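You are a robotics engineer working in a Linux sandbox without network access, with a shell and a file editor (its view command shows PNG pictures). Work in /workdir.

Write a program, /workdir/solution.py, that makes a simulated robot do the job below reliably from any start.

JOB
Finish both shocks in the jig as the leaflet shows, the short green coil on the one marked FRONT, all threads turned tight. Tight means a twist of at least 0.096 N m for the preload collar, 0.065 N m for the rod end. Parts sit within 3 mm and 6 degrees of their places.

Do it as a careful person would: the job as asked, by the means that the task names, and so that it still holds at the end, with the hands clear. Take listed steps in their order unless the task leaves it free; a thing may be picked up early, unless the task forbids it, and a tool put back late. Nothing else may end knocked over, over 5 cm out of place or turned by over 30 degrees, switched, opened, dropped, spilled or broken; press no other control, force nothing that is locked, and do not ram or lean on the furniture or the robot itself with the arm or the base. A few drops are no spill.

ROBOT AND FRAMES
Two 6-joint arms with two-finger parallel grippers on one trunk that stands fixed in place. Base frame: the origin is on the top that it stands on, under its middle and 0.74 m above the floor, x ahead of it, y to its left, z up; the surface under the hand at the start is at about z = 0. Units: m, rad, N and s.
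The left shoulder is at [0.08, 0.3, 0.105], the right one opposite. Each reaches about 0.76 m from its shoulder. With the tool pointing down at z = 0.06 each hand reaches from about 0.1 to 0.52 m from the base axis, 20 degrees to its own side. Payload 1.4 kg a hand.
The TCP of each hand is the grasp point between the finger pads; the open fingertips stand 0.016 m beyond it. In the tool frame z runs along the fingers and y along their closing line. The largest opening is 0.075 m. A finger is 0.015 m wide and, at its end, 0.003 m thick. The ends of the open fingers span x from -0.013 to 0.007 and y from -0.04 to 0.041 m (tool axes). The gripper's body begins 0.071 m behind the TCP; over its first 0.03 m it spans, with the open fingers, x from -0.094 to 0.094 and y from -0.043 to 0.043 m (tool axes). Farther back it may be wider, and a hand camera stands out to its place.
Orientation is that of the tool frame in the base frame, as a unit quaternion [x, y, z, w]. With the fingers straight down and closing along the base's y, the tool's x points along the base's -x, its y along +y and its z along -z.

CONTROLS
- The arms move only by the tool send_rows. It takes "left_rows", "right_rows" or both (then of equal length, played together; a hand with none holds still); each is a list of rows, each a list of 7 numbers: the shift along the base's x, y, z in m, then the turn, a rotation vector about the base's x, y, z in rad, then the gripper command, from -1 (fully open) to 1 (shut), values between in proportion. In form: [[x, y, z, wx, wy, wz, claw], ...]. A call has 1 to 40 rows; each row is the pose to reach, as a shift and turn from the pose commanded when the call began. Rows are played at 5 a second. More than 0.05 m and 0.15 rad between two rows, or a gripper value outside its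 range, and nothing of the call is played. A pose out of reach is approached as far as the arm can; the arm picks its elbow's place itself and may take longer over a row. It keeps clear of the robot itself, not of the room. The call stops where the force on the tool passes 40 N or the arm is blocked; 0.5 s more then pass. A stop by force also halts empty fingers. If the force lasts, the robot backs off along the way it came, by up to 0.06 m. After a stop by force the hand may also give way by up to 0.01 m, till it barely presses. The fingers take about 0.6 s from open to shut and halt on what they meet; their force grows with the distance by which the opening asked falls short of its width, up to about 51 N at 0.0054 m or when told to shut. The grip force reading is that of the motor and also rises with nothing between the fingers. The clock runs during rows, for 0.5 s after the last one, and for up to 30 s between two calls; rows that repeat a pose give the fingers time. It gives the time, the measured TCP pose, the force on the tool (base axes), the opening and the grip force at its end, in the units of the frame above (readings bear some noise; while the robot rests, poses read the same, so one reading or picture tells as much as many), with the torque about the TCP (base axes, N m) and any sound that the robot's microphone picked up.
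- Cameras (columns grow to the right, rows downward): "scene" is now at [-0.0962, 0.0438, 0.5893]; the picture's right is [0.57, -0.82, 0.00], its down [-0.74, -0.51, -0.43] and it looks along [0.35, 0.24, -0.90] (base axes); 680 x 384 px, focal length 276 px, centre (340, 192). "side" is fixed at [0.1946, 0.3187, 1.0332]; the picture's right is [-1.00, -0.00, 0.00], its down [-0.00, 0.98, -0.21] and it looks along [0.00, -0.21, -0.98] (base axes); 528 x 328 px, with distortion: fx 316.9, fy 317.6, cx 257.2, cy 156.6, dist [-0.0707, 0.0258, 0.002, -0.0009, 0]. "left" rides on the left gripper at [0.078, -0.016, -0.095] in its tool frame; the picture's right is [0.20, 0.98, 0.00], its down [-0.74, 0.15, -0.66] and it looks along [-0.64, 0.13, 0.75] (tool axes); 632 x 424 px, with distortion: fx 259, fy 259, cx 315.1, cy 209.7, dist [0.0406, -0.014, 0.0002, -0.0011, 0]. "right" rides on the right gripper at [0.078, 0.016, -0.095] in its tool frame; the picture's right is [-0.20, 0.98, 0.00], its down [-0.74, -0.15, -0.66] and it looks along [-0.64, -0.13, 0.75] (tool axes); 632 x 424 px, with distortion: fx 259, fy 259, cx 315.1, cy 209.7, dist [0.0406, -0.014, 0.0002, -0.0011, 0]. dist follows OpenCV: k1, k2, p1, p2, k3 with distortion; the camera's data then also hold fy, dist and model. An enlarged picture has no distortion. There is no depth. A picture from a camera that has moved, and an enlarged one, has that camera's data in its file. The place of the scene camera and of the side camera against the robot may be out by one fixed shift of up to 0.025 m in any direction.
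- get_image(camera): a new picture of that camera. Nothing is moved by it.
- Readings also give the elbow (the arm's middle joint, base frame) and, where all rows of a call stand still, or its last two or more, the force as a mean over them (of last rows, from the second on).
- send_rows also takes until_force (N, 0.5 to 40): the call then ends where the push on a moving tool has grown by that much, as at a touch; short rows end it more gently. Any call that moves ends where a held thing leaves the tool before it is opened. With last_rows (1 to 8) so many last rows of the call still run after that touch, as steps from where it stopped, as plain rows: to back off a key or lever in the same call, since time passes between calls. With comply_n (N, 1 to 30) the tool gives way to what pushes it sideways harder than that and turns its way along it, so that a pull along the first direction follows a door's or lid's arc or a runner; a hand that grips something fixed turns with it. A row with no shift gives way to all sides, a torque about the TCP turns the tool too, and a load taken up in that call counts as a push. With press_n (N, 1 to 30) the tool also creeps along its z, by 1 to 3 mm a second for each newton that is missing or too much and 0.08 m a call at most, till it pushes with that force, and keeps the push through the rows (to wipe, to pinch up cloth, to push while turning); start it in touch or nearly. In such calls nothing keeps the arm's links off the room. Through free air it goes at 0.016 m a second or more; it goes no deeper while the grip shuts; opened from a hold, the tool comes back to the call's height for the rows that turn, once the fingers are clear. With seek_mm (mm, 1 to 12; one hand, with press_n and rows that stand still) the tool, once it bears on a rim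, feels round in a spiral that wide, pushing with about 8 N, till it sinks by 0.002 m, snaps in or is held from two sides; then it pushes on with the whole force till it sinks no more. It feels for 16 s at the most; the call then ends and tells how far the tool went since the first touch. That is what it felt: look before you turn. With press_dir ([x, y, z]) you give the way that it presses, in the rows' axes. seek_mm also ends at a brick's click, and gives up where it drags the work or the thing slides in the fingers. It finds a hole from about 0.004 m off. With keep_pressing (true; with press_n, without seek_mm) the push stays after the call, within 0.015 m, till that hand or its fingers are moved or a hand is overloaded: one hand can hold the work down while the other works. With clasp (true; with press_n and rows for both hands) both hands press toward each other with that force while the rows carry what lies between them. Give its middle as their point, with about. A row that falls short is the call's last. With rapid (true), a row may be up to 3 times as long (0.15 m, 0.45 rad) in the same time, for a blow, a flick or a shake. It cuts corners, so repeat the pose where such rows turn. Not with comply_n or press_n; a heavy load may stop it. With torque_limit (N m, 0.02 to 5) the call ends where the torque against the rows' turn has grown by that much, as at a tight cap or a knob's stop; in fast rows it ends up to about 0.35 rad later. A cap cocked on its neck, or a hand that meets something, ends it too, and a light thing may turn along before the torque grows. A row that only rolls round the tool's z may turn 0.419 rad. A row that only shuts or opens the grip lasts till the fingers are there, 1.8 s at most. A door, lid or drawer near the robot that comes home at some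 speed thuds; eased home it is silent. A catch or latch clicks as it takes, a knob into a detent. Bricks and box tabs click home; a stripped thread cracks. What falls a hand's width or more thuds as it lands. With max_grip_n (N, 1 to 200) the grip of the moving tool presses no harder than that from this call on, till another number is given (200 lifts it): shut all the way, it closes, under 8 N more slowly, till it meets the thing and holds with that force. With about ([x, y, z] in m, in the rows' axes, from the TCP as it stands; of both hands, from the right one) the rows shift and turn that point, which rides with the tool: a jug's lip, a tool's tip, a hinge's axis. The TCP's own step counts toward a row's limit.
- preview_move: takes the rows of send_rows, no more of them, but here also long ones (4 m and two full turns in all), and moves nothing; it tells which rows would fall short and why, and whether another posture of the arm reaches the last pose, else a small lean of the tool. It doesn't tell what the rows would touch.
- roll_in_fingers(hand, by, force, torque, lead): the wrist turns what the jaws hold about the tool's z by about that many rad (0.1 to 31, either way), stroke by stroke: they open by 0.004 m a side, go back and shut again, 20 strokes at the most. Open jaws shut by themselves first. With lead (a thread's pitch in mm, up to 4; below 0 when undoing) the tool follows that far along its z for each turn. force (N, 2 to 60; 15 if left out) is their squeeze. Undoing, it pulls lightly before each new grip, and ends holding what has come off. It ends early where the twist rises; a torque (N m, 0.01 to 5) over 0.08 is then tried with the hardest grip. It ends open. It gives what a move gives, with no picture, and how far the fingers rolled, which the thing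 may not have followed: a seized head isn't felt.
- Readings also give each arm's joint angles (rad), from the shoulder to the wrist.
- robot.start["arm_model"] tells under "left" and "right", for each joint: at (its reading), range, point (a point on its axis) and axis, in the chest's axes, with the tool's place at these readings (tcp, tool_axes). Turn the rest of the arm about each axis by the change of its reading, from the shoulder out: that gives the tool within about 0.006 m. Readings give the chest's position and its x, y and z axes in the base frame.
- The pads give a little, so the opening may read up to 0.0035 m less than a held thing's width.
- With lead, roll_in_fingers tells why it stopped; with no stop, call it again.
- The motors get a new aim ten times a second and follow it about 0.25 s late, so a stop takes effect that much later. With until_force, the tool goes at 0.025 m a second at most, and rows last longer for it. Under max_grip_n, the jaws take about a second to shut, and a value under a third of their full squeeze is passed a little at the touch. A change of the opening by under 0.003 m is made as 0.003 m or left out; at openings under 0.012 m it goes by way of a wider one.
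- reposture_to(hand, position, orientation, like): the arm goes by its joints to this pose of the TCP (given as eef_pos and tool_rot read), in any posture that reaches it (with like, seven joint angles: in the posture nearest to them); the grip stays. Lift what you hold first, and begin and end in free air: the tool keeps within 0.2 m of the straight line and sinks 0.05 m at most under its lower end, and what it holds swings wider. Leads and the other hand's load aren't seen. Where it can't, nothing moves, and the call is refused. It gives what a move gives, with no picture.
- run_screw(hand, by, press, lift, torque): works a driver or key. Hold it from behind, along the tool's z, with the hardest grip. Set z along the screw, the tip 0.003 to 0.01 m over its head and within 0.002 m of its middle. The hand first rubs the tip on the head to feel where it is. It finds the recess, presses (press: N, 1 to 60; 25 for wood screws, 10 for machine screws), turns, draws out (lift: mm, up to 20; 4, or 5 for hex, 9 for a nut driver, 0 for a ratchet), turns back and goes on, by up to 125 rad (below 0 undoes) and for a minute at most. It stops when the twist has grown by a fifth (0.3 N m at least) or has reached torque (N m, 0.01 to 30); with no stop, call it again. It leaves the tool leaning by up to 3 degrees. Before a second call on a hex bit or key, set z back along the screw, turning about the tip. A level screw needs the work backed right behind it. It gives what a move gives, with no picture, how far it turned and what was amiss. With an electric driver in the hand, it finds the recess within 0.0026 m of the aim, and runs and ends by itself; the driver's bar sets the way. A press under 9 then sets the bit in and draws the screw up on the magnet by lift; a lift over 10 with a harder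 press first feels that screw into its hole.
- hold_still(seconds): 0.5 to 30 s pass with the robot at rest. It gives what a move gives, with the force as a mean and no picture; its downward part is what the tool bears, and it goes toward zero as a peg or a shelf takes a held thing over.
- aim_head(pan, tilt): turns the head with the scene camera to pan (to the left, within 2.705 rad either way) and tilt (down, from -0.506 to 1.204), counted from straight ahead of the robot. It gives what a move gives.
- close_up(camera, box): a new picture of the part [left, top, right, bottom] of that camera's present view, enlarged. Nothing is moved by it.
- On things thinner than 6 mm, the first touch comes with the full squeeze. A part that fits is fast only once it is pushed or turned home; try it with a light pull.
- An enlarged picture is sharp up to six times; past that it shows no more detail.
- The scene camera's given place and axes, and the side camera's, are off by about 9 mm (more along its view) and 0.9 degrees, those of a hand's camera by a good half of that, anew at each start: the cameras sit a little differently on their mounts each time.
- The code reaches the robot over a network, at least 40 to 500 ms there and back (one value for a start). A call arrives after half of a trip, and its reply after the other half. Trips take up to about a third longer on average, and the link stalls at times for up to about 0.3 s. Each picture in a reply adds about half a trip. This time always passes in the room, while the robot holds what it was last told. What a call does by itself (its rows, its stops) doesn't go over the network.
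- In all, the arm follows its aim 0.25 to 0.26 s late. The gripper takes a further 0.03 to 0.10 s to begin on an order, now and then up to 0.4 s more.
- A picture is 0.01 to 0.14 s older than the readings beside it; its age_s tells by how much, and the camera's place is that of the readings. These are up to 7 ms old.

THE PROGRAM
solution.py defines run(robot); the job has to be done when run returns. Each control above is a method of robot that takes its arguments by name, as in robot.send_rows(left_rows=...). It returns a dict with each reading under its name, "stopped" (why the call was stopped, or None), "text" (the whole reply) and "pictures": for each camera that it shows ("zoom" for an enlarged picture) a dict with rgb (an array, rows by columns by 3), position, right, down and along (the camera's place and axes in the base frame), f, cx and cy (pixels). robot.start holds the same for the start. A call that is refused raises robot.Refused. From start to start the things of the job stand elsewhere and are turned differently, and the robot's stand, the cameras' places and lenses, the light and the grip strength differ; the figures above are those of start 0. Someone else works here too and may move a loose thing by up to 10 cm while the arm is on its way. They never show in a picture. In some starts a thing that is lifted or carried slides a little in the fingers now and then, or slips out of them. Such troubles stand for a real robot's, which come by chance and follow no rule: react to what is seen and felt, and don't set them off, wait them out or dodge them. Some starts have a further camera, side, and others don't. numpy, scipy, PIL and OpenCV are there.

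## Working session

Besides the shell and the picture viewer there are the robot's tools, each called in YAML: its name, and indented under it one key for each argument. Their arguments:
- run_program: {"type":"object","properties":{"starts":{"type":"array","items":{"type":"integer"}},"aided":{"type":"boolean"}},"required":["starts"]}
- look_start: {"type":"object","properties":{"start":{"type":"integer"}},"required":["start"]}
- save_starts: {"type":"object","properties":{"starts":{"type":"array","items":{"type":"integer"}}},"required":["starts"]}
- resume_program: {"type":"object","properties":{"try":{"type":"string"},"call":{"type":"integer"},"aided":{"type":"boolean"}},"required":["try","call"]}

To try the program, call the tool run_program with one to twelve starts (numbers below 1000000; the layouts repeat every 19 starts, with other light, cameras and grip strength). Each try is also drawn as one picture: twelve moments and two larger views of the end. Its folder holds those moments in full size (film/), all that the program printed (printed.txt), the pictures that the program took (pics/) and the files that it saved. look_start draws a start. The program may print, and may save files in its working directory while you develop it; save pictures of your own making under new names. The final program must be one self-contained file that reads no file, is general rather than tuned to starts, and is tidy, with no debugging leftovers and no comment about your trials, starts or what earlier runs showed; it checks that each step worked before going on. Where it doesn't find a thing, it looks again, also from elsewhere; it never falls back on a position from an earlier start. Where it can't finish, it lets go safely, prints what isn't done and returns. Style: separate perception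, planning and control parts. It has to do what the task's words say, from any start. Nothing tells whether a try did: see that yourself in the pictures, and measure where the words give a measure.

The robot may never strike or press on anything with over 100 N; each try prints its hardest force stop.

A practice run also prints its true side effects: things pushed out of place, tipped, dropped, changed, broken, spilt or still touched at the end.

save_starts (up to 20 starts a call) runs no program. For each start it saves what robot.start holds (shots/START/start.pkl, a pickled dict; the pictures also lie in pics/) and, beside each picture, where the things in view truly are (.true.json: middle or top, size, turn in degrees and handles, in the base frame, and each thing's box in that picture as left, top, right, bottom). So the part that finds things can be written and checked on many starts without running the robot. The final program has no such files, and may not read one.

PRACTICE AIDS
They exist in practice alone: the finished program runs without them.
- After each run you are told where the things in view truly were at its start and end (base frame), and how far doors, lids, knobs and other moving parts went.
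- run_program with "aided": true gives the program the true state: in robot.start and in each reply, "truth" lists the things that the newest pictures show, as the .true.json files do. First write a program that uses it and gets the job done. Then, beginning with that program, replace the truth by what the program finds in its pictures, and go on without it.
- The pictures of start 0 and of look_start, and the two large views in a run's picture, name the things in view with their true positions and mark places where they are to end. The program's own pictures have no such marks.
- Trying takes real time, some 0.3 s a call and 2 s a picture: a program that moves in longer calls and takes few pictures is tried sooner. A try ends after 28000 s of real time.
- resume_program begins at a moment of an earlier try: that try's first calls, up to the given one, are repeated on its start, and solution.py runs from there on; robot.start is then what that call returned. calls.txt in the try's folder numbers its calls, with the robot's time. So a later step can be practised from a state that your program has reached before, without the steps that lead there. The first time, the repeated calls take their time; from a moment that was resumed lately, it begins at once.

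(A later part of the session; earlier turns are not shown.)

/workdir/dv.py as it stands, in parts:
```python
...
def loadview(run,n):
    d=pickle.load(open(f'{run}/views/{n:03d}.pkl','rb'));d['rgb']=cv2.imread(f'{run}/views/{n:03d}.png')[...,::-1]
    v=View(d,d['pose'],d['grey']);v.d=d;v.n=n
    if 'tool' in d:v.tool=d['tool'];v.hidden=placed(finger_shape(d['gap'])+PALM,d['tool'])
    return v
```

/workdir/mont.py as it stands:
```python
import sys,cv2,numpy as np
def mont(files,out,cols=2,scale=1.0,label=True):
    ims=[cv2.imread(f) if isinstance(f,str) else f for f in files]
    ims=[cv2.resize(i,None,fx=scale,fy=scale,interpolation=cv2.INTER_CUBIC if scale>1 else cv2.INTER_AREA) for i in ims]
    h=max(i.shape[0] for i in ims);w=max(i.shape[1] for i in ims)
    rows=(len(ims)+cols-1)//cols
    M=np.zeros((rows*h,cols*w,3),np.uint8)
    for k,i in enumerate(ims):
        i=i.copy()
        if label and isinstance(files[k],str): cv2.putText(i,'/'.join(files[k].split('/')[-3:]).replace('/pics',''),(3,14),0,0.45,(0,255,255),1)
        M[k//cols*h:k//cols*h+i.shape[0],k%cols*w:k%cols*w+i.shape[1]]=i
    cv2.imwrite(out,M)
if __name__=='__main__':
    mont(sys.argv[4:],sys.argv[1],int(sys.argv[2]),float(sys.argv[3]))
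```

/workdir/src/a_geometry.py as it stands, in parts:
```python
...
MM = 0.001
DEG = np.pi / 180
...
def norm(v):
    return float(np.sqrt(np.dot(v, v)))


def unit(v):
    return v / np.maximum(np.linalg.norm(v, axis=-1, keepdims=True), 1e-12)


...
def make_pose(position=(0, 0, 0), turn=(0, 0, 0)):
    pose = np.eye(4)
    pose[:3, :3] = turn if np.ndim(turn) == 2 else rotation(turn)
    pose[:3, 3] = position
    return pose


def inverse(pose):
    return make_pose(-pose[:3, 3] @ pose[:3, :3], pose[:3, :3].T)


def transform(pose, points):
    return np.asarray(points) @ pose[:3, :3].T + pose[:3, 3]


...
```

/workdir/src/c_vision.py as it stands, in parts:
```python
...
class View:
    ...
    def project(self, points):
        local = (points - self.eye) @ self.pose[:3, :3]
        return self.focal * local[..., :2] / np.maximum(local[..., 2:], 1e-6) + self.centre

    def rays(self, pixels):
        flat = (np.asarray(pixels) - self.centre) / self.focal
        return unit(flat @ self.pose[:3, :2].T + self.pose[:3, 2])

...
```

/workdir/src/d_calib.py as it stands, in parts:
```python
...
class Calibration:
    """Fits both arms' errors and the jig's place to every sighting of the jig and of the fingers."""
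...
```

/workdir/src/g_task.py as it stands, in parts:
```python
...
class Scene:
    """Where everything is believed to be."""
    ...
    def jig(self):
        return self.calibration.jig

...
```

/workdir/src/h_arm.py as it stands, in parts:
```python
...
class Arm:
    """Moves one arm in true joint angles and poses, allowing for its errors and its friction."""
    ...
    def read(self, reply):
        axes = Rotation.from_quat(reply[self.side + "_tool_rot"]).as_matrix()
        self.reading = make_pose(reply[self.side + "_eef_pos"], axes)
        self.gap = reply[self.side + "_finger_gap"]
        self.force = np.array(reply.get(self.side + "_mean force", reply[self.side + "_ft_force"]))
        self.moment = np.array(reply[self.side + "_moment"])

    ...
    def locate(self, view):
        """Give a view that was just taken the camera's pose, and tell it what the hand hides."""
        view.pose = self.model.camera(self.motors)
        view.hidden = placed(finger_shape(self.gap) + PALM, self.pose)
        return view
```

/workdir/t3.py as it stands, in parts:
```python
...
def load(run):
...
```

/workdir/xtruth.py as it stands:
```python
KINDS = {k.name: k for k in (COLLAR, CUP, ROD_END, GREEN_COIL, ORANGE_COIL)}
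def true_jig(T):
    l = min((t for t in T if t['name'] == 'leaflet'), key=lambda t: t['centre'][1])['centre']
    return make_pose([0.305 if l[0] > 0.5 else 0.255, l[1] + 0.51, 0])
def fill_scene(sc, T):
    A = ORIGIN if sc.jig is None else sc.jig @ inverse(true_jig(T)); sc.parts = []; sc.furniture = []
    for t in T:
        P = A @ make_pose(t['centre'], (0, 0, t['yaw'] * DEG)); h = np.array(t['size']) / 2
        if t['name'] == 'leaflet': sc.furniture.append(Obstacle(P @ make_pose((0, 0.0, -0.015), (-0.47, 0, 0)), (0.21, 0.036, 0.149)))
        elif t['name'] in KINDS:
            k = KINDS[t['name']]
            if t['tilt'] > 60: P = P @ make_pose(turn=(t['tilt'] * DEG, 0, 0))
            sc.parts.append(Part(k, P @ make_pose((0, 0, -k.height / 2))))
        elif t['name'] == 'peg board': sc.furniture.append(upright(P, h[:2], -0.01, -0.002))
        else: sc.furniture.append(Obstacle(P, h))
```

run_program:
  starts: [21,23,25,28,29,34,35]
  aided: true

```text
start 21: the program ran to its end; ended at 98 s after 63 calls; force stops 0; side effects: none; picture: runs/027_start21/film.png
truly, at the start (base frame, m): short green coil middle [0.252, -0.039, 0.026], turned 162.0 degrees; spring cup middle [0.253, 0.159, 0.009], turned -144.0 degrees; long orange coil middle [0.26, 0.386, 0.042], turned -141.0 degrees; spring cup middle [0.052, 0.067, 0.006], turned 66.0 degrees; preload collar middle [0.33, -0.179, 0.005], turned 10.0 degrees; rod end middle [0.352, -0.17, 0.006], turned 3.0 degrees; preload collar middle [0.172, -0.008, 0.005], turned 87.0 degrees; rod end middle [0.334, -0.09, 0.006], turned 63.0 degrees; stripped gear middle [0.259, -0.285, 0.02], turned -90.0 degrees; leaflet middle [0.497, 0.076, 0.133], turned -84.0 degrees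; peg board middle [0.235, 0.238, 0.01], turned -90.0 degrees; gear board middle [0.215, -0.285, 0.011], turned -90.0 degrees; peg board middle [0.22, -0.122, 0.01], turned -85.0 degrees; leaflet middle [0.483, -0.449, 0.133], turned -91.0 degrees; new gear middle [0.171, -0.285, 0.02], turned -90.0 degrees; mug middle [0.52, 0.45, 0.048], turned 130.0 degrees
truly, at the end (base frame, m): short green coil middle [0.252, -0.039, 0.026], turned 162.0 degrees; spring cup middle [0.253, 0.159, 0.009], turned -144.0 degrees; long orange coil middle [0.26, 0.386, 0.042], turned -141.0 degrees; spring cup middle [0.052, 0.067, 0.006], turned 66.0 degrees; preload collar middle [0.33, -0.179, 0.005], turned 10.0 degrees; rod end middle [0.352, -0.17, 0.006], turned 3.0 degrees; preload collar middle [0.172, -0.008, 0.005], turned 87.0 degrees; rod end middle [0.334, -0.09, 0.006], turned 63.0 degrees; stripped gear middle [0.259, -0.285, 0.02], turned -90.0 degrees; gear board middle [0.215, -0.285, 0.011], turned -90.0 degrees; new gear middle [0.171, -0.285, 0.02], turned -90.0 degrees; leaflet middle [0.483, -0.449, 0.133], turned -91.0 degrees; peg board middle [0.22, -0.122, 0.01], turned -85.0 degrees; leaflet middle [0.497, 0.076, 0.133], turned -84.0 degrees; scrap tray middle [0.282, -0.62, 0.012], turned -90.0 degrees; peg board middle [0.235, 0.238, 0.01], turned -90.0 degrees

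start 23: the program ran to its end; ended at 94 s after 63 calls; force stops 0; side effects: none; picture: runs/027_start23/film.png
truly, at the start (base frame, m): short green coil middle [0.294, -0.04, 0.013], turned -56.0 degrees; spring cup middle [0.225, 0.038, 0.006], turned -104.0 degrees; long orange coil middle [0.332, 0.389, 0.013], turned -14.0 degrees; spring cup middle [0.165, 0.162, 0.006], turned -77.0 degrees; preload collar middle [0.393, -0.149, 0.005], turned -112.0 degrees; rod end middle [0.374, -0.008, 0.006], turned -106.0 degrees; preload collar middle [0.214, 0.109, 0.005], turned 24.0 degrees; rod end middle [0.26, 0.051, 0.006], turned 6.0 degrees; stripped gear middle [0.309, -0.235, 0.02], turned -90.0 degrees; leaflet middle [0.529, -0.4, 0.133], turned -90.0 degrees; peg board middle [0.269, 0.294, 0.01], turned -104.0 degrees; gear board middle [0.265, -0.235, 0.011], turned -90.0 degrees; leaflet middle [0.533, 0.145, 0.133], turned -94.0 degrees; new gear middle [0.221, -0.235, 0.02], turned -90.0 degrees; mug middle [0.57, 0.5, 0.048], turned 130.0 degrees; scrap tray middle [0.332, -0.57, 0.012], turned -90.0 degrees
truly, at the end (base frame, m): short green coil middle [0.294, -0.04, 0.013], turned -56.0 degrees; spring cup middle [0.225, 0.038, 0.006], turned -104.0 degrees; long orange coil middle [0.332, 0.389, 0.013], turned -14.0 degrees; spring cup middle [0.165, 0.162, 0.006], turned -77.0 degrees; preload collar middle [0.393, -0.149, 0.005], turned -112.0 degrees; rod end middle [0.374, -0.008, 0.006], turned -106.0 degrees; preload collar middle [0.214, 0.109, 0.005], turned 24.0 degrees; rod end middle [0.26, 0.051, 0.006], turned 6.0 degrees; stripped gear middle [0.309, -0.235, 0.02], turned -90.0 degrees;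 new gear middle [0.221, -0.235, 0.02], turned -90.0 degrees; gear board middle [0.265, -0.235, 0.011], turned -90.0 degrees; leaflet middle [0.529, -0.4, 0.133], turned -90.0 degrees; scrap tray middle [0.332, -0.57, 0.012], turned -90.0 degrees; peg board middle [0.19, -0.075, 0.01], turned -121.0 degrees; leaflet middle [0.533, 0.145, 0.133], turned -94.0 degrees; clutch board middle [0.205, -0.605, 0.011], turned -90.0 degrees

start 25: the program ran to its end; ended at 71 s after 63 calls; force stops 0; side effects: none; picture: runs/027_start25/film.png
truly, at the start (base frame, m): short green coil middle [0.23, -0.138, 0.042], turned -79.0 degrees; spring cup middle [0.349, -0.126, 0.006], turned 154.0 degrees; long orange coil middle [0.307, 0.175, 0.05], turned -117.0 degrees; spring cup middle [0.313, 0.301, 0.006], turned -99.0 degrees; preload collar middle [0.252, 0.009, 0.005], turned 72.0 degrees; rod end middle [0.344, -0.01, 0.006], turned 35.0 degrees; preload collar middle [0.177, 0.214, 0.005], turned -10.0 degrees; rod end middle [0.366, 0.235, 0.006], turned 89.0 degrees; stripped gear middle [0.309, -0.335, 0.02], turned -90.0 degrees; gear board middle [0.265, -0.335, 0.011], turned -90.0 degrees; peg board middle [0.285, 0.188, 0.01], turned -90.0 degrees; new gear middle [0.221, -0.335, 0.02], turned -90.0 degrees; mug middle [0.57, 0.4, 0.048], turned 130.0 degrees; leaflet middle [0.529, -0.5, 0.133], turned -90.0 degrees; peg board middle [0.198, -0.172, 0.01], turned -79.0 degrees; leaflet middle [0.534, -0.008, 0.133], turned -87.0 degrees
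truly, at the end (base frame, m): short green coil middle [0.23, -0.138, 0.042], turned -79.0 degrees; spring cup middle [0.349, -0.126, 0.006], turned 154.0 degrees; long orange coil middle [0.307, 0.175, 0.05], turned -117.0 degrees; spring cup middle [0.313, 0.301, 0.006], turned -99.0 degrees; preload collar middle [0.252, 0.009, 0.005], turned 72.0 degrees; rod end middle [0.344, -0.01, 0.006], turned 35.0 degrees; preload collar middle [0.177, 0.214, 0.005], turned -10.0 degrees; rod end middle [0.366, 0.235, 0.006], turned 89.0 degrees; stripped gear middle [0.309, -0.335, 0.02], turned -90.0 degrees; new gear middle [0.221, -0.335, 0.02], turned -90.0 degrees; gear board middle [0.265, -0.335, 0.011], turned -90.0 degrees; peg board middle [0.198, -0.172, 0.01], turned -79.0 degrees; leaflet middle [0.529, -0.5, 0.133], turned -90.0 degrees; peg board middle [0.285, 0.188, 0.01], turned -90.0 degrees; leaflet middle [0.534, -0.008, 0.133], turned -87.0 degrees; scrap tray middle [0.332, -0.67, 0.012], turned -90.0 degrees

start 28: the program ran to its end; ended at 73 s after 63 calls; force stops 0; side effects: none; picture: runs/027_start28/film.png
truly, at the start (base frame, m): short green coil middle [0.344, -0.115, 0.034], turned -143.0 degrees; spring cup middle [0.384, -0.248, 0.006], turned -101.0 degrees; long orange coil middle [0.385, 0.171, 0.05], turned 52.0 degrees; spring cup middle [0.194, 0.102, 0.006], turned -91.0 degrees; preload collar middle [0.222, -0.093, 0.005], turned 98.0 degrees; rod end middle [0.081, -0.132, 0.006], turned -5.0 degrees; preload collar middle [0.225, 0.012, 0.005], turned 130.0 degrees; rod end middle [0.265, -0.04, 0.006], turned 24.0 degrees; stripped gear middle [0.309, -0.385, 0.02], turned -90.0 degrees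; peg board middle [0.332, 0.185, 0.01], turned -115.0 degrees; peg board middle [0.285, -0.218, 0.01], turned -90.0 degrees; gear board middle [0.265, -0.385, 0.011], turned -90.0 degrees; mug middle [0.57, 0.35, 0.048], turned 130.0 degrees; new gear middle [0.221, -0.385, 0.02], turned -90.0 degrees; leaflet middle [0.529, -0.55, 0.133], turned -90.0 degrees; leaflet middle [0.549, 0.007, 0.133], turned -89.0 degrees
truly, at the end (base frame, m): short green coil middle [0.344, -0.115, 0.034], turned -143.0 degrees; spring cup middle [0.384, -0.248, 0.006], turned -101.0 degrees; long orange coil middle [0.385, 0.171, 0.05], turned 52.0 degrees; spring cup middle [0.194, 0.102, 0.006], turned -91.0 degrees; preload collar middle [0.222, -0.093, 0.005], turned 98.0 degrees; rod end middle [0.081, -0.132, 0.006], turned -5.0 degrees; preload collar middle [0.225, 0.012, 0.005], turned 130.0 degrees; rod end middle [0.265, -0.04, 0.006], turned 24.0 degrees; stripped gear middle [0.309, -0.385, 0.02], turned -90.0 degrees; new gear middle [0.221, -0.385, 0.02], turned -90.0 degrees; gear board middle [0.265, -0.385, 0.011], turned -90.0 degrees; peg board middle [0.285, -0.218, 0.01], turned -90.0 degrees; leaflet middle [0.529, -0.55, 0.133], turned -90.0 degrees; peg board middle [0.332, 0.185, 0.01], turned -115.0 degrees; leaflet middle [0.549, 0.007, 0.133], turned -89.0 degrees

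start 29: the program ran to its end; ended at 68 s after 63 calls; force stops 0; side effects: none; picture: runs/027_start29/film.png
truly, at the start (base frame, m): short green coil middle [0.26, -0.109, 0.02], turned -157.0 degrees; spring cup middle [0.383, -0.257, 0.006], turned -136.0 degrees; long orange coil middle [0.401, 0.13, 0.013], turned -26.0 degrees; spring cup middle [0.409, 0.076, 0.006], turned -170.0 degrees; preload collar middle [0.141, -0.068, 0.005], turned 158.0 degrees; rod end middle [0.393, -0.121, 0.006], turned 168.0 degrees; preload collar middle [0.257, 0.036, 0.005], turned 130.0 degrees; rod end middle [0.46, 0.288, 0.006], turned 169.0 degrees; stripped gear middle [0.309, -0.335, 0.02], turned -90.0 degrees; gear board middle [0.265, -0.335, 0.011], turned -90.0 degrees; peg board middle [0.285, 0.188, 0.01], turned -90.0 degrees; peg board middle [0.285, -0.168, 0.01], turned -90.0 degrees; new gear middle [0.221, -0.335, 0.02], turned -90.0 degrees; mug middle [0.57, 0.4, 0.048], turned 130.0 degrees; leaflet middle [0.529, -0.5, 0.133], turned -90.0 degrees; leaflet middle [0.55, 0.029, 0.133], turned -85.0 degrees
truly, at the end (base frame, m): short green coil middle [0.26, -0.109, 0.02], turned -157.0 degrees; spring cup middle [0.383, -0.257, 0.006], turned -136.0 degrees; long orange coil middle [0.401, 0.13, 0.013], turned -26.0 degrees; spring cup middle [0.409, 0.076, 0.006], turned -170.0 degrees; preload collar middle [0.141, -0.068, 0.005], turned 158.0 degrees; rod end middle [0.393, -0.121, 0.006], turned 168.0 degrees; preload collar middle [0.257, 0.036, 0.005], turned 130.0 degrees; rod end middle [0.46, 0.288, 0.006], turned 169.0 degrees; stripped gear middle [0.309, -0.335, 0.02], turned -90.0 degrees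; new gear middle [0.221, -0.335, 0.02], turned -90.0 degrees; gear board middle [0.265, -0.335, 0.011], turned -90.0 degrees; peg board middle [0.285, -0.168, 0.01], turned -90.0 degrees; leaflet middle [0.529, -0.5, 0.133], turned -90.0 degrees; leaflet middle [0.55, 0.029, 0.133], turned -85.0 degrees; peg board middle [0.285, 0.188, 0.01], turned -90.0 degrees; scrap tray middle [0.332, -0.67, 0.012], turned -90.0 degrees

start 34: the program ran to its end; ended at 87 s after 63 calls; force stops 0; side effects: none; picture: runs/027_start34/film.png
truly, at the start (base frame, m): short green coil middle [0.343, -0.208, 0.013], turned -116.0 degrees; spring cup middle [0.153, -0.253, 0.006], turned -130.0 degrees; long orange coil middle [0.351, 0.2, 0.042], turned 129.0 degrees; spring cup middle [0.215, -0.102, 0.006], turned -132.0 degrees; preload collar middle [0.225, -0.224, 0.009], turned -49.0 degrees; rod end middle [0.396, -0.359, 0.006], turned -57.0 degrees; preload collar middle [0.186, 0.236, 0.005], turned -81.0 degrees; rod end middle [0.224, 0.109, 0.014], turned -170.0 degrees; peg board middle [0.286, -0.281, 0.01], turned -87.0 degrees; stripped gear middle [0.309, -0.435, 0.02], turned -90.0 degrees; gear board middle [0.265, -0.435, 0.011], turned -90.0 degrees; new gear middle [0.221, -0.435, 0.02], turned -90.0 degrees; mug middle [0.57, 0.3, 0.048], turned 130.0 degrees; leaflet middle [0.472, -0.102, 0.133], turned -88.0 degrees; peg board middle [0.27, 0.102, 0.01], turned -96.0 degrees; leaflet middle [0.529, -0.6, 0.133], turned -90.0 degrees
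truly, at the end (base frame, m): short green coil middle [0.343, -0.208, 0.013], turned -116.0 degrees; spring cup middle [0.153, -0.253, 0.006], turned -130.0 degrees; long orange coil middle [0.351, 0.2, 0.042], turned 129.0 degrees; spring cup middle [0.215, -0.102, 0.006], turned -132.0 degrees; preload collar middle [0.225, -0.224, 0.009], turned -49.0 degrees; rod end middle [0.396, -0.359, 0.006], turned -57.0 degrees; preload collar middle [0.186, 0.236, 0.005], turned -81.0 degrees; rod end middle [0.224, 0.109, 0.014], turned -170.0 degrees; peg board middle [0.286, -0.281, 0.01], turned -87.0 degrees; stripped gear middle [0.309, -0.435, 0.02], turned -90.0 degrees; new gear middle [0.221, -0.435, 0.02], turned -90.0 degrees; gear board middle [0.265, -0.435, 0.011], turned -90.0 degrees; leaflet middle [0.472, -0.102, 0.133], turned -88.0 degrees; leaflet middle [0.529, -0.6, 0.133], turned -90.0 degrees; peg board middle [0.27, 0.102, 0.01], turned -96.0 degrees

start 35: the program ran to its end; ended at 71 s after 64 calls; force stops 0; side effects: none; picture: runs/027_start35/film.png
truly, at the start (base frame, m): short green coil middle [0.287, -0.104, 0.042], turned -98.0 degrees; spring cup middle [0.134, -0.124, 0.006], turned 73.0 degrees; long orange coil middle [0.42, 0.266, 0.042], turned -113.0 degrees; spring cup middle [0.119, 0.056, 0.006], turned -120.0 degrees; preload collar middle [0.311, -0.241, 0.005], turned -22.0 degrees; rod end middle [0.289, 0.116, 0.006], turned -18.0 degrees; preload collar middle [0.242, -0.023, 0.005], turned 2.0 degrees; rod end middle [0.224, 0.289, 0.006], turned -88.0 degrees; stripped gear middle [0.309, -0.335, 0.02], turned -90.0 degrees; gear board middle [0.265, -0.335, 0.011], turned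 -90.0 degrees; peg board middle [0.285, 0.188, 0.01], turned -90.0 degrees; new gear middle [0.221, -0.335, 0.02], turned -90.0 degrees; mug middle [0.57, 0.4, 0.048], turned 130.0 degrees; peg board middle [0.275, -0.146, 0.01], turned -80.0 degrees; leaflet middle [0.529, -0.5, 0.133], turned -90.0 degrees; leaflet middle [0.487, 0.014, 0.133], turned -96.0 degrees
truly, at the end (base frame, m): short green coil middle [0.287, -0.104, 0.042], turned -98.0 degrees; spring cup middle [0.134, -0.124, 0.006], turned 73.0 degrees; long orange coil middle [0.42, 0.266, 0.042], turned -113.0 degrees; spring cup middle [0.119, 0.056, 0.006], turned -120.0 degrees; preload collar middle [0.311, -0.241, 0.005], turned -22.0 degrees; rod end middle [0.289, 0.116, 0.006], turned -18.0 degrees; preload collar middle [0.242, -0.023, 0.005], turned 2.0 degrees; rod end middle [0.224, 0.289, 0.006], turned -88.0 degrees; stripped gear middle [0.309, -0.335, 0.02], turned -90.0 degrees; new gear middle [0.221, -0.335, 0.02], turned -90.0 degrees; gear board middle [0.265, -0.335, 0.011], turned -90.0 degrees; peg board middle [0.275, -0.146, 0.01], turned -80.0 degrees; leaflet middle [0.529, -0.5, 0.133], turned -90.0 degrees; leaflet middle [0.487, 0.014, 0.133], turned -96.0 degrees; peg board middle [0.285, 0.188, 0.01], turned -90.0 degrees; scrap tray middle [0.332, -0.67, 0.012], turned -90.0 degrees
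```

```bash
cd /workdir
grep -h "leaf\|Error\|!!" runs/027_*/log.txt | cut -c1-150; grep -h "^cal" runs/027_*/log.txt | cut -c9-12 | tr '\n' ' '; python3 - <<'E'
import cv2
from mont import mont
mont([cv2.imread(f'runs/027_start25/views/{n:03d}.png')[::-1,::-1].copy() for n in (63,62)],'v/m.png',2,1)
E
```

```text
leaf 62 63
leaf 62 63
leaf 62 63
leaf 62 63
leaf 62 63
  !! 3 send_rows None ['the left forearm leant on something, up to 17 N']
  !! 5 send_rows None ['the left forearm leant on something, up to 16 N']
leaf 62 63
leaf 63 64
0.78 0.88 0.95 0.85 0.91 0.92 0.89 0.91 0.95 0.91 0.90 0.96 0.92 0.93 0.92 0.91 0.87 0.92 0.83 0.87 0.91 0.92 0.90 0.91 0.90 0.91 0.89 0.88 0.87 0.92 0.78 0.88 0.93 0.84 0.85 0.89 0.89 0.89 0.92 0.86 0.88 0.91 
```

View /workdir/v/m.png

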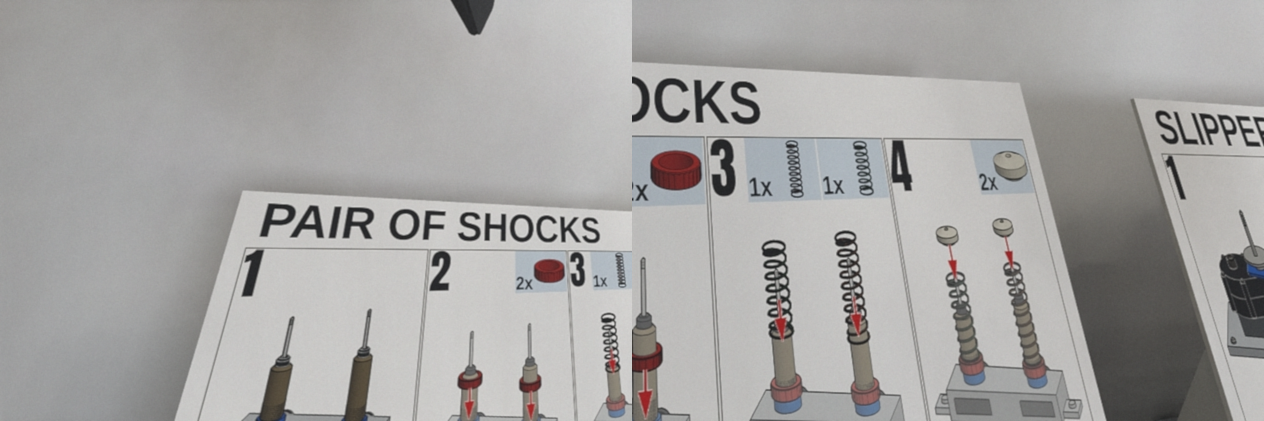

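```bash
cd /workdir && grep -l "leant" runs/027_*/log.txt; python3 - <<'E'
import cv2,pickle,glob
from mont import mont
r='runs/027_start35'
d=pickle.load(open(r+'/survey.pkl','rb'));print({k:v['position'] for k,v in d['start']['pictures'].items()})
F=sorted(glob.glob(r+'/film/*.png'))[:2]
mont([cv2.resize(cv2.imread(f),(632,424)) for f in F]+[cv2.imread(f'{r}/views/{n:03d}.png')[::-1,::-1].copy() for n in d['rec']],'v/m.png',4,0.55)
E
```

```text
runs/027_start34/log.txt
{'scene': array([-0.1866, -0.4375,  0.7142]), 'right': array([ 0.3225, -0.2802,  0.2172]), 'left': array([0.3188, 0.2813, 0.2124]), 'side': array([0.0201, 0.123 , 0.9554])}
```

View /workdir/v/m.png

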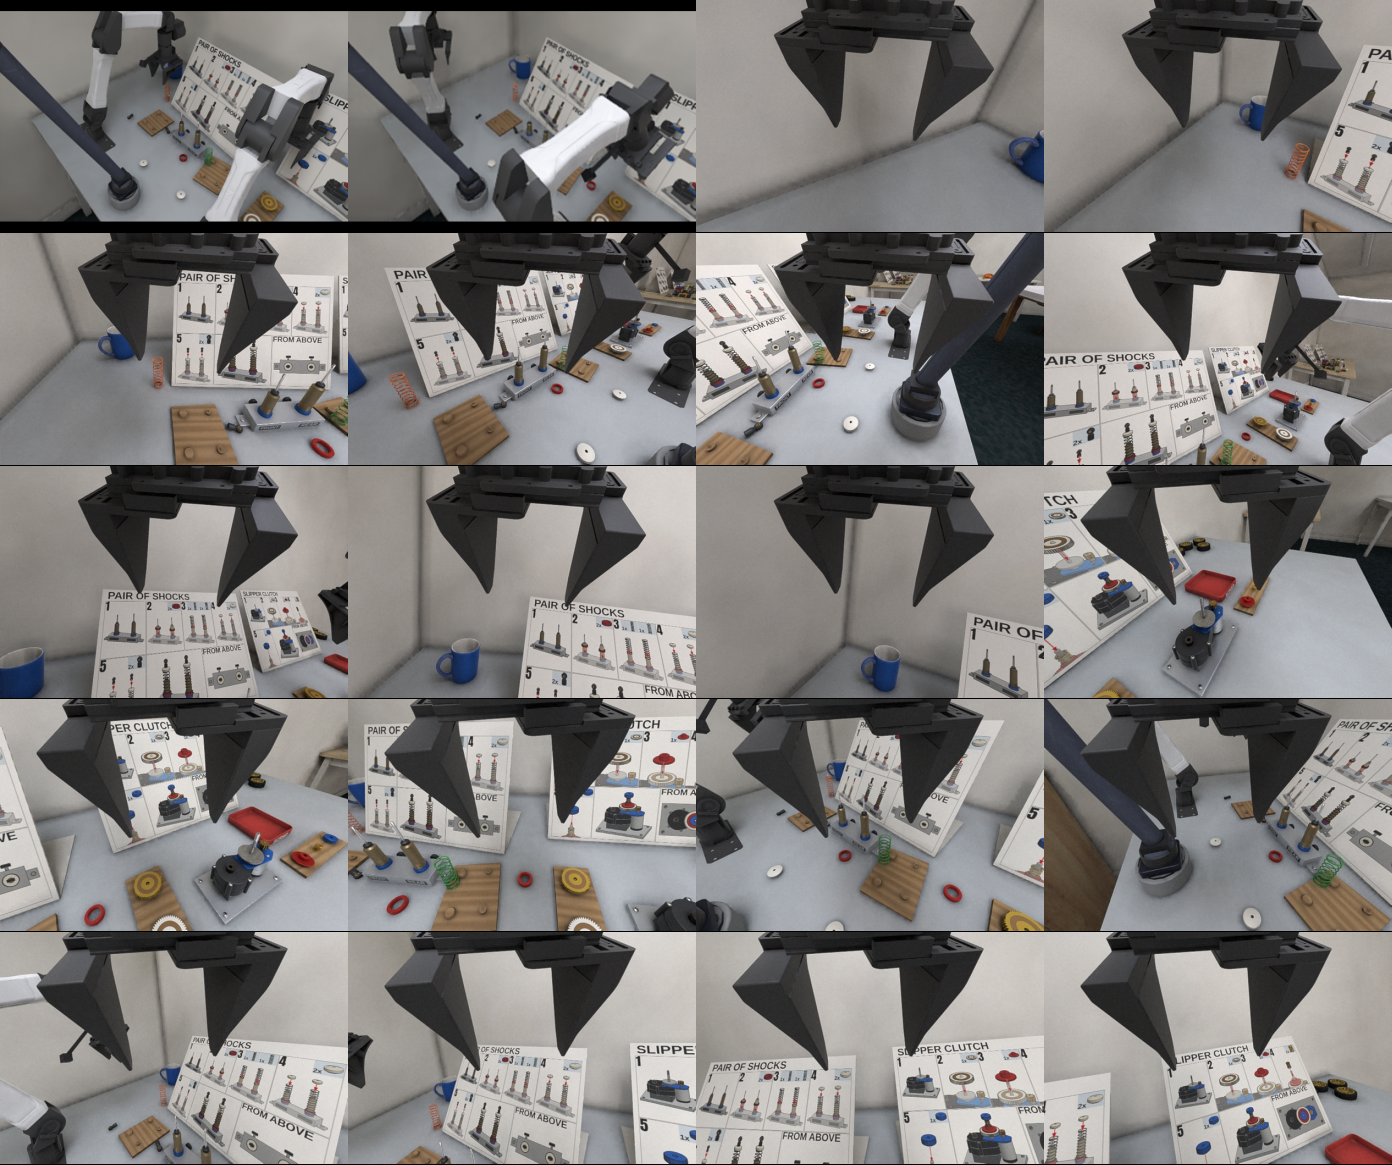

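```bash
cd /workdir
cat > src/e_survey.py <<'E'

# =============================================================================
# Perception: finding the jig, the parts and whatever stands in the way
# =============================================================================


def outline_points(shape):
    """Points whose convex hull is that of the shape."""
    angles = np.arange(16) * np.pi / 8
    return np.vstack([transform(pose, solid.corners if isinstance(solid, Block) else [
        (r * np.cos(a), r * np.sin(a), z) for r, z in solid.outline if r > 0 for a in angles]) for solid, pose in shape])


def covered(view, shape, border):
    """The pixels within border of those that the solids of the shape may cover."""
    mask = np.zeros(view.rgb.shape[:2], np.uint8)
    for solid in shape:
        points = outline_points([solid])
        points = points[(points - view.eye) @ view.pose[:3, 2] > 0.01]
        if len(points) > 2:
            cv2.fillConvexPoly(mask, cv2.convexHull(view.project(points).round().astype(np.int32)), 1)
    return cv2.dilate(mask, disc(border)) > 0


def disc(radius):
    return cv2.getStructuringElement(cv2.MORPH_ELLIPSE, (2 * int(radius) + 1,) * 2)


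def stereo_points(views):
    """Points that two views show alike, and for each how far off it may be."""
    sift, features, found = cv2.SIFT_create(contrastThreshold=0.02), [], [np.zeros((0, 4))]
    for view in views:
        grey = np.clip(130 * view.rgb.mean(2), 0, 255).astype(np.uint8)
        spots, looks = sift.detectAndCompute(grey, 1 - covered(view, view.hidden, 10).astype(np.uint8))
        if len(spots) > 10:
            features.append((view.eye, view.rays([spot.pt for spot in spots]), unit(np.sqrt(looks))))
    for (eye_a, rays_a, looks_a), (eye_b, rays_b, looks_b) in itertools.combinations(features, 2):
        base = eye_b - eye_a
        unlike = 1 - looks_a @ looks_b.T * (np.abs(unit(np.cross(base, rays_a)) @ rays_b.T) < 0.02)
        best, second = np.partition(unlike, 1, axis=1)[:, :2].T
        matched = (best < 0.1) & (best < 0.6 * second)
        a, b = rays_a[matched], rays_b[unlike.argmin(1)[matched]]
        normals = np.cross(a, b)
        sine = np.linalg.norm(normals, axis=1) + 1e-9
        distance = (np.cross(base, b) * normals).sum(1) / sine ** 2
        found.append(np.c_[eye_a + a * distance[:, None], 2 * MM + 1.2 * MM / sine][(sine > 0.1) & (distance > 0.1)])
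    found = np.vstack(found)
    return found[:, :3], found[:, 3]


def find_sheets(views):
    """The printed sheets that stand on the table, each as its pose (z out of its face, y up it) and half sizes."""
    points, doubts = stereo_points(views)
    left = (points[:, 2] > 0.01) & (points[:, 2] < 0.4) & (np.linalg.norm(points, axis=1) < 1)
    random, sheets = np.random.default_rng(0), []

    def members(origin, normal):
        near = np.flatnonzero(left & (np.abs((points - origin) @ normal) < doubts))
        along = points[near] @ unit(np.cross(Z, normal))
        return max(np.split(near[np.argsort(along)], np.flatnonzero(np.diff(np.sort(along)) > 0.06) + 1), key=len)

    while left.sum() > 30:
        triples = points[random.choice(len(points), (500, 3), p=left / doubts / (left / doubts).sum())]
        normals = unit(np.cross(triples[:, 1] - triples[:, 0], triples[:, 2] - triples[:, 0]))
        steep = (np.abs(normals[:, 2]) < 0.7) & normals.any(1)
        inside = max(map(members, triples[steep, 0], normals[steep]), key=lambda i: (1 / doubts[i]).sum(), default=[])
        for _ in range(4):
            if len(inside) < 30:
                return sheets
            origin = np.average(points[inside], 0, doubts[inside] ** -2)
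            normal = np.linalg.svd((points[inside] - origin) / doubts[inside, None], full_matrices=False)[2][2]
            normal *= -np.sign(normal @ origin)
            inside = members(origin, normal)
        along = unit(np.cross(Z, normal))
        pose = make_pose(origin, np.c_[along, np.cross(normal, along), normal])
        local = transform(inverse(pose), points)
        low, high = np.sort(local[inside, :2], axis=0)[[2, -3]]
        large = (high - low).min() > 0.14
        low, high = np.array([low[0] - 0.03, -origin[2] / pose[2, 1]]), high + 0.03
        left &= ~((local[:, :2] > low) & (local[:, :2] < high) & (np.abs(local[:, 2:]) < 4 * doubts[:, None])).all(1)
        left[inside] = False
        if large:
            sheets.append((pose @ make_pose((*(low + high) / 2, 0)), (high - low) / 2))
    return sheets
E
cat > sv.py <<'E'
exec(open('/workdir/dv.py').read())
import types
exec(open('/workdir/xtruth.py').read())
RUNS=[21,23,25,28,29,34,35]
def load(n,idx=(1,2,3,4,10,11,12,13)):
    r=f'/workdir/runs/027_start{n}';d=pickle.load(open(r+'/survey.pkl','rb'));rb=types.SimpleNamespace(start=d['start'])
    arms={h:Arm(rb,h) for h in ('left','right')}
    for a,e in zip(arms.values(),d['errors']):a.model.errors=e
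    V=[]
    for i in idx:
        v=loadview(r,d['rec'][i]);a=arms[v.d['side']];v.raw=v.pose;a.reading=a.kinematics.pose(v.d['motors']);a.gap=v.d['gap'];V.append(a.locate(v))
    sc=Scene(Calibration([a.model for a in arms.values()]));sc.calibration.jig=d['jig'];fill_scene(sc,d['T'])
    return V,sc,list(arms.values()),d
E
cat > t12.py <<'E'
exec(open('sv.py').read())
for idx in ((1,2,3,4,10,11,12,13),(1,2,3,4,5,6,7,10,11,12,13,14,15,16)):
  for n in RUNS:
    V,sc,arms,d=load(n,idx);t0=time.time();S=find_sheets(V);A=sc.jig@inverse(true_jig(d['T']));o=[]
    for P,h in S:
        t=min((t for t in d['T'] if t['name']=='leaflet'),key=lambda t:abs(t['centre'][1]-P[1,3]));L=inverse(A@make_pose(t['centre'],(0,0,t['yaw']*DEG)))@P
        c=transform(L,[(-h[0],-h[1],0),(h[0],-h[1],0),(0,h[1],0)])*1000;o.append('%s %s %s'%(c[0,:2].round(),c[1,:2].round(),c[2,1:].round()))
    print(n,' | '.join(o),'%.1fs'%(time.time()-t0))
print(t['size'])
E
python3 t12.py
```

```text
21 [-229.  -91.] [ 204. -113.] [ 7. 60.] | [-232. -104.] [  96. -102.] [ 8. 46.] 0.5s
23  0.4s
25 [-237.  -99.] [229. -96.] [16. 63.] | [-251. -230.] [  66. -266.] [-194.   43.] | [-166. -100.] [ 53. -97.] [ 1. 43.] 0.4s
28 [-42. -95.] [224. -83.] [-4. 49.] 0.4s
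29  0.4s
34 [-206. -105.] [214. -83.] [-0. 36.] 0.4s
35 [-287. -103.] [229. -99.] [18. 58.] 0.4s
21 [-241. -101.] [ 244. -104.] [ 53. 159.] | [-244.  -83.] [219. -94.] [ 79. 151.] | [-289. -127.] [131. -90.] [ 85. 140.] | [-87.  82.] [  44. -322.] [-90.  81.] 0.8s
23 [-231.  -88.] [256. -87.] [ 80. 149.] | [-238.  -89.] [194. -84.] [ 79. 149.] | [-126.    4.] [  76. -336.] [-64. 128.] | [-111.  -83.] [ 206. -250.] [-42. 124.] 0.9s
25 [-242. -101.] [403. -85.] [ 85. 153.] | [-195. -114.] [ 117. -165.] [ -3. 122.] | [-246.  -82.] [  91. -126.] [ 52. 126.] | [-215.   58.] [ -42. -329.] [-103.  168.] | [  -8. -284.] [ 41. 122.] [-85. 132.] 0.9s
28 [-245.  -91.] [ 230. -100.] [ 80. 152.] | [-233. -104.] [ 78. -75.] [45. 73.] | [-219. -151.] [ 132. -254.] [-2. 75.] | [-241. -100.] [  36. -314.] [-60. 169.] 0.7s
29 [-237. -103.] [236. -99.] [ 85. 153.] | [-233.  -94.] [ 109. -105.] [24. 96.] | [-271.  -46.] [ 43. 113.] [-212.  152.] | [-198.    6.] [  83. -123.] [-96. 128.] | [-219.  -84.] [ 84. -72.] [ 82. 144.] | [-179.  -80.] [  18. -320.] [-154.  143.] | [-132.  174.] [  55. -447.] [-88. 163.] 0.9s
34 [-238.  -89.] [233. -87.] [ 80. 152.] | [-202. -107.] [ 39. -99.] [-3. 47.] | [-196. -134.] [  95. -183.] [ 33. 146.] | [-209. -200.] [14. 57.] [-135.  226.] | [-229. -101.] [ -24. -114.] [ 32. 117.] 0.7s
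35 [-248.  -97.] [245. -92.] [ 83. 156.] | [-222.  -88.] [117. -75.] [ 72. 118.] | [-170.  -62.] [ 142. -232.] [-133.  147.] | [123. 196.] [ 186. -211.] [-29. 103.] 0.8s
[0.42, 0.193, 0.265]
```

```bash
cd /workdir && ls && wc -l src/*
```

```text
col.py
dev0.py
devtail.py
dv.py
e1.py
e2.py
e3.py
fits.pkl
kin.py
ld.py
mk.sh
mont.py
pics
runs
shots
solution.py
src
start0
sv.py
t1.py
t10.py
t11.py
t12.py
t2.py
t3.py
t4.py
t5.py
t6.py
t7.py
t8.py
t9.py
tab.py
v
x1.py
x2.py
x3.py
x4.py
x5.py
x6.py
x7.py
x8.py
x9.py
xbase.py
xjob.py
xtruth.py
  185 src/a_geometry.py
  169 src/b_shapes.py
  237 src/c_vision.py
  110 src/d_calib.py
   84 src/e_survey.py
  136 src/f_plan.py
  302 src/g_task.py
  165 src/h_arm.py
  236 src/i_job.py
 1624 total
```

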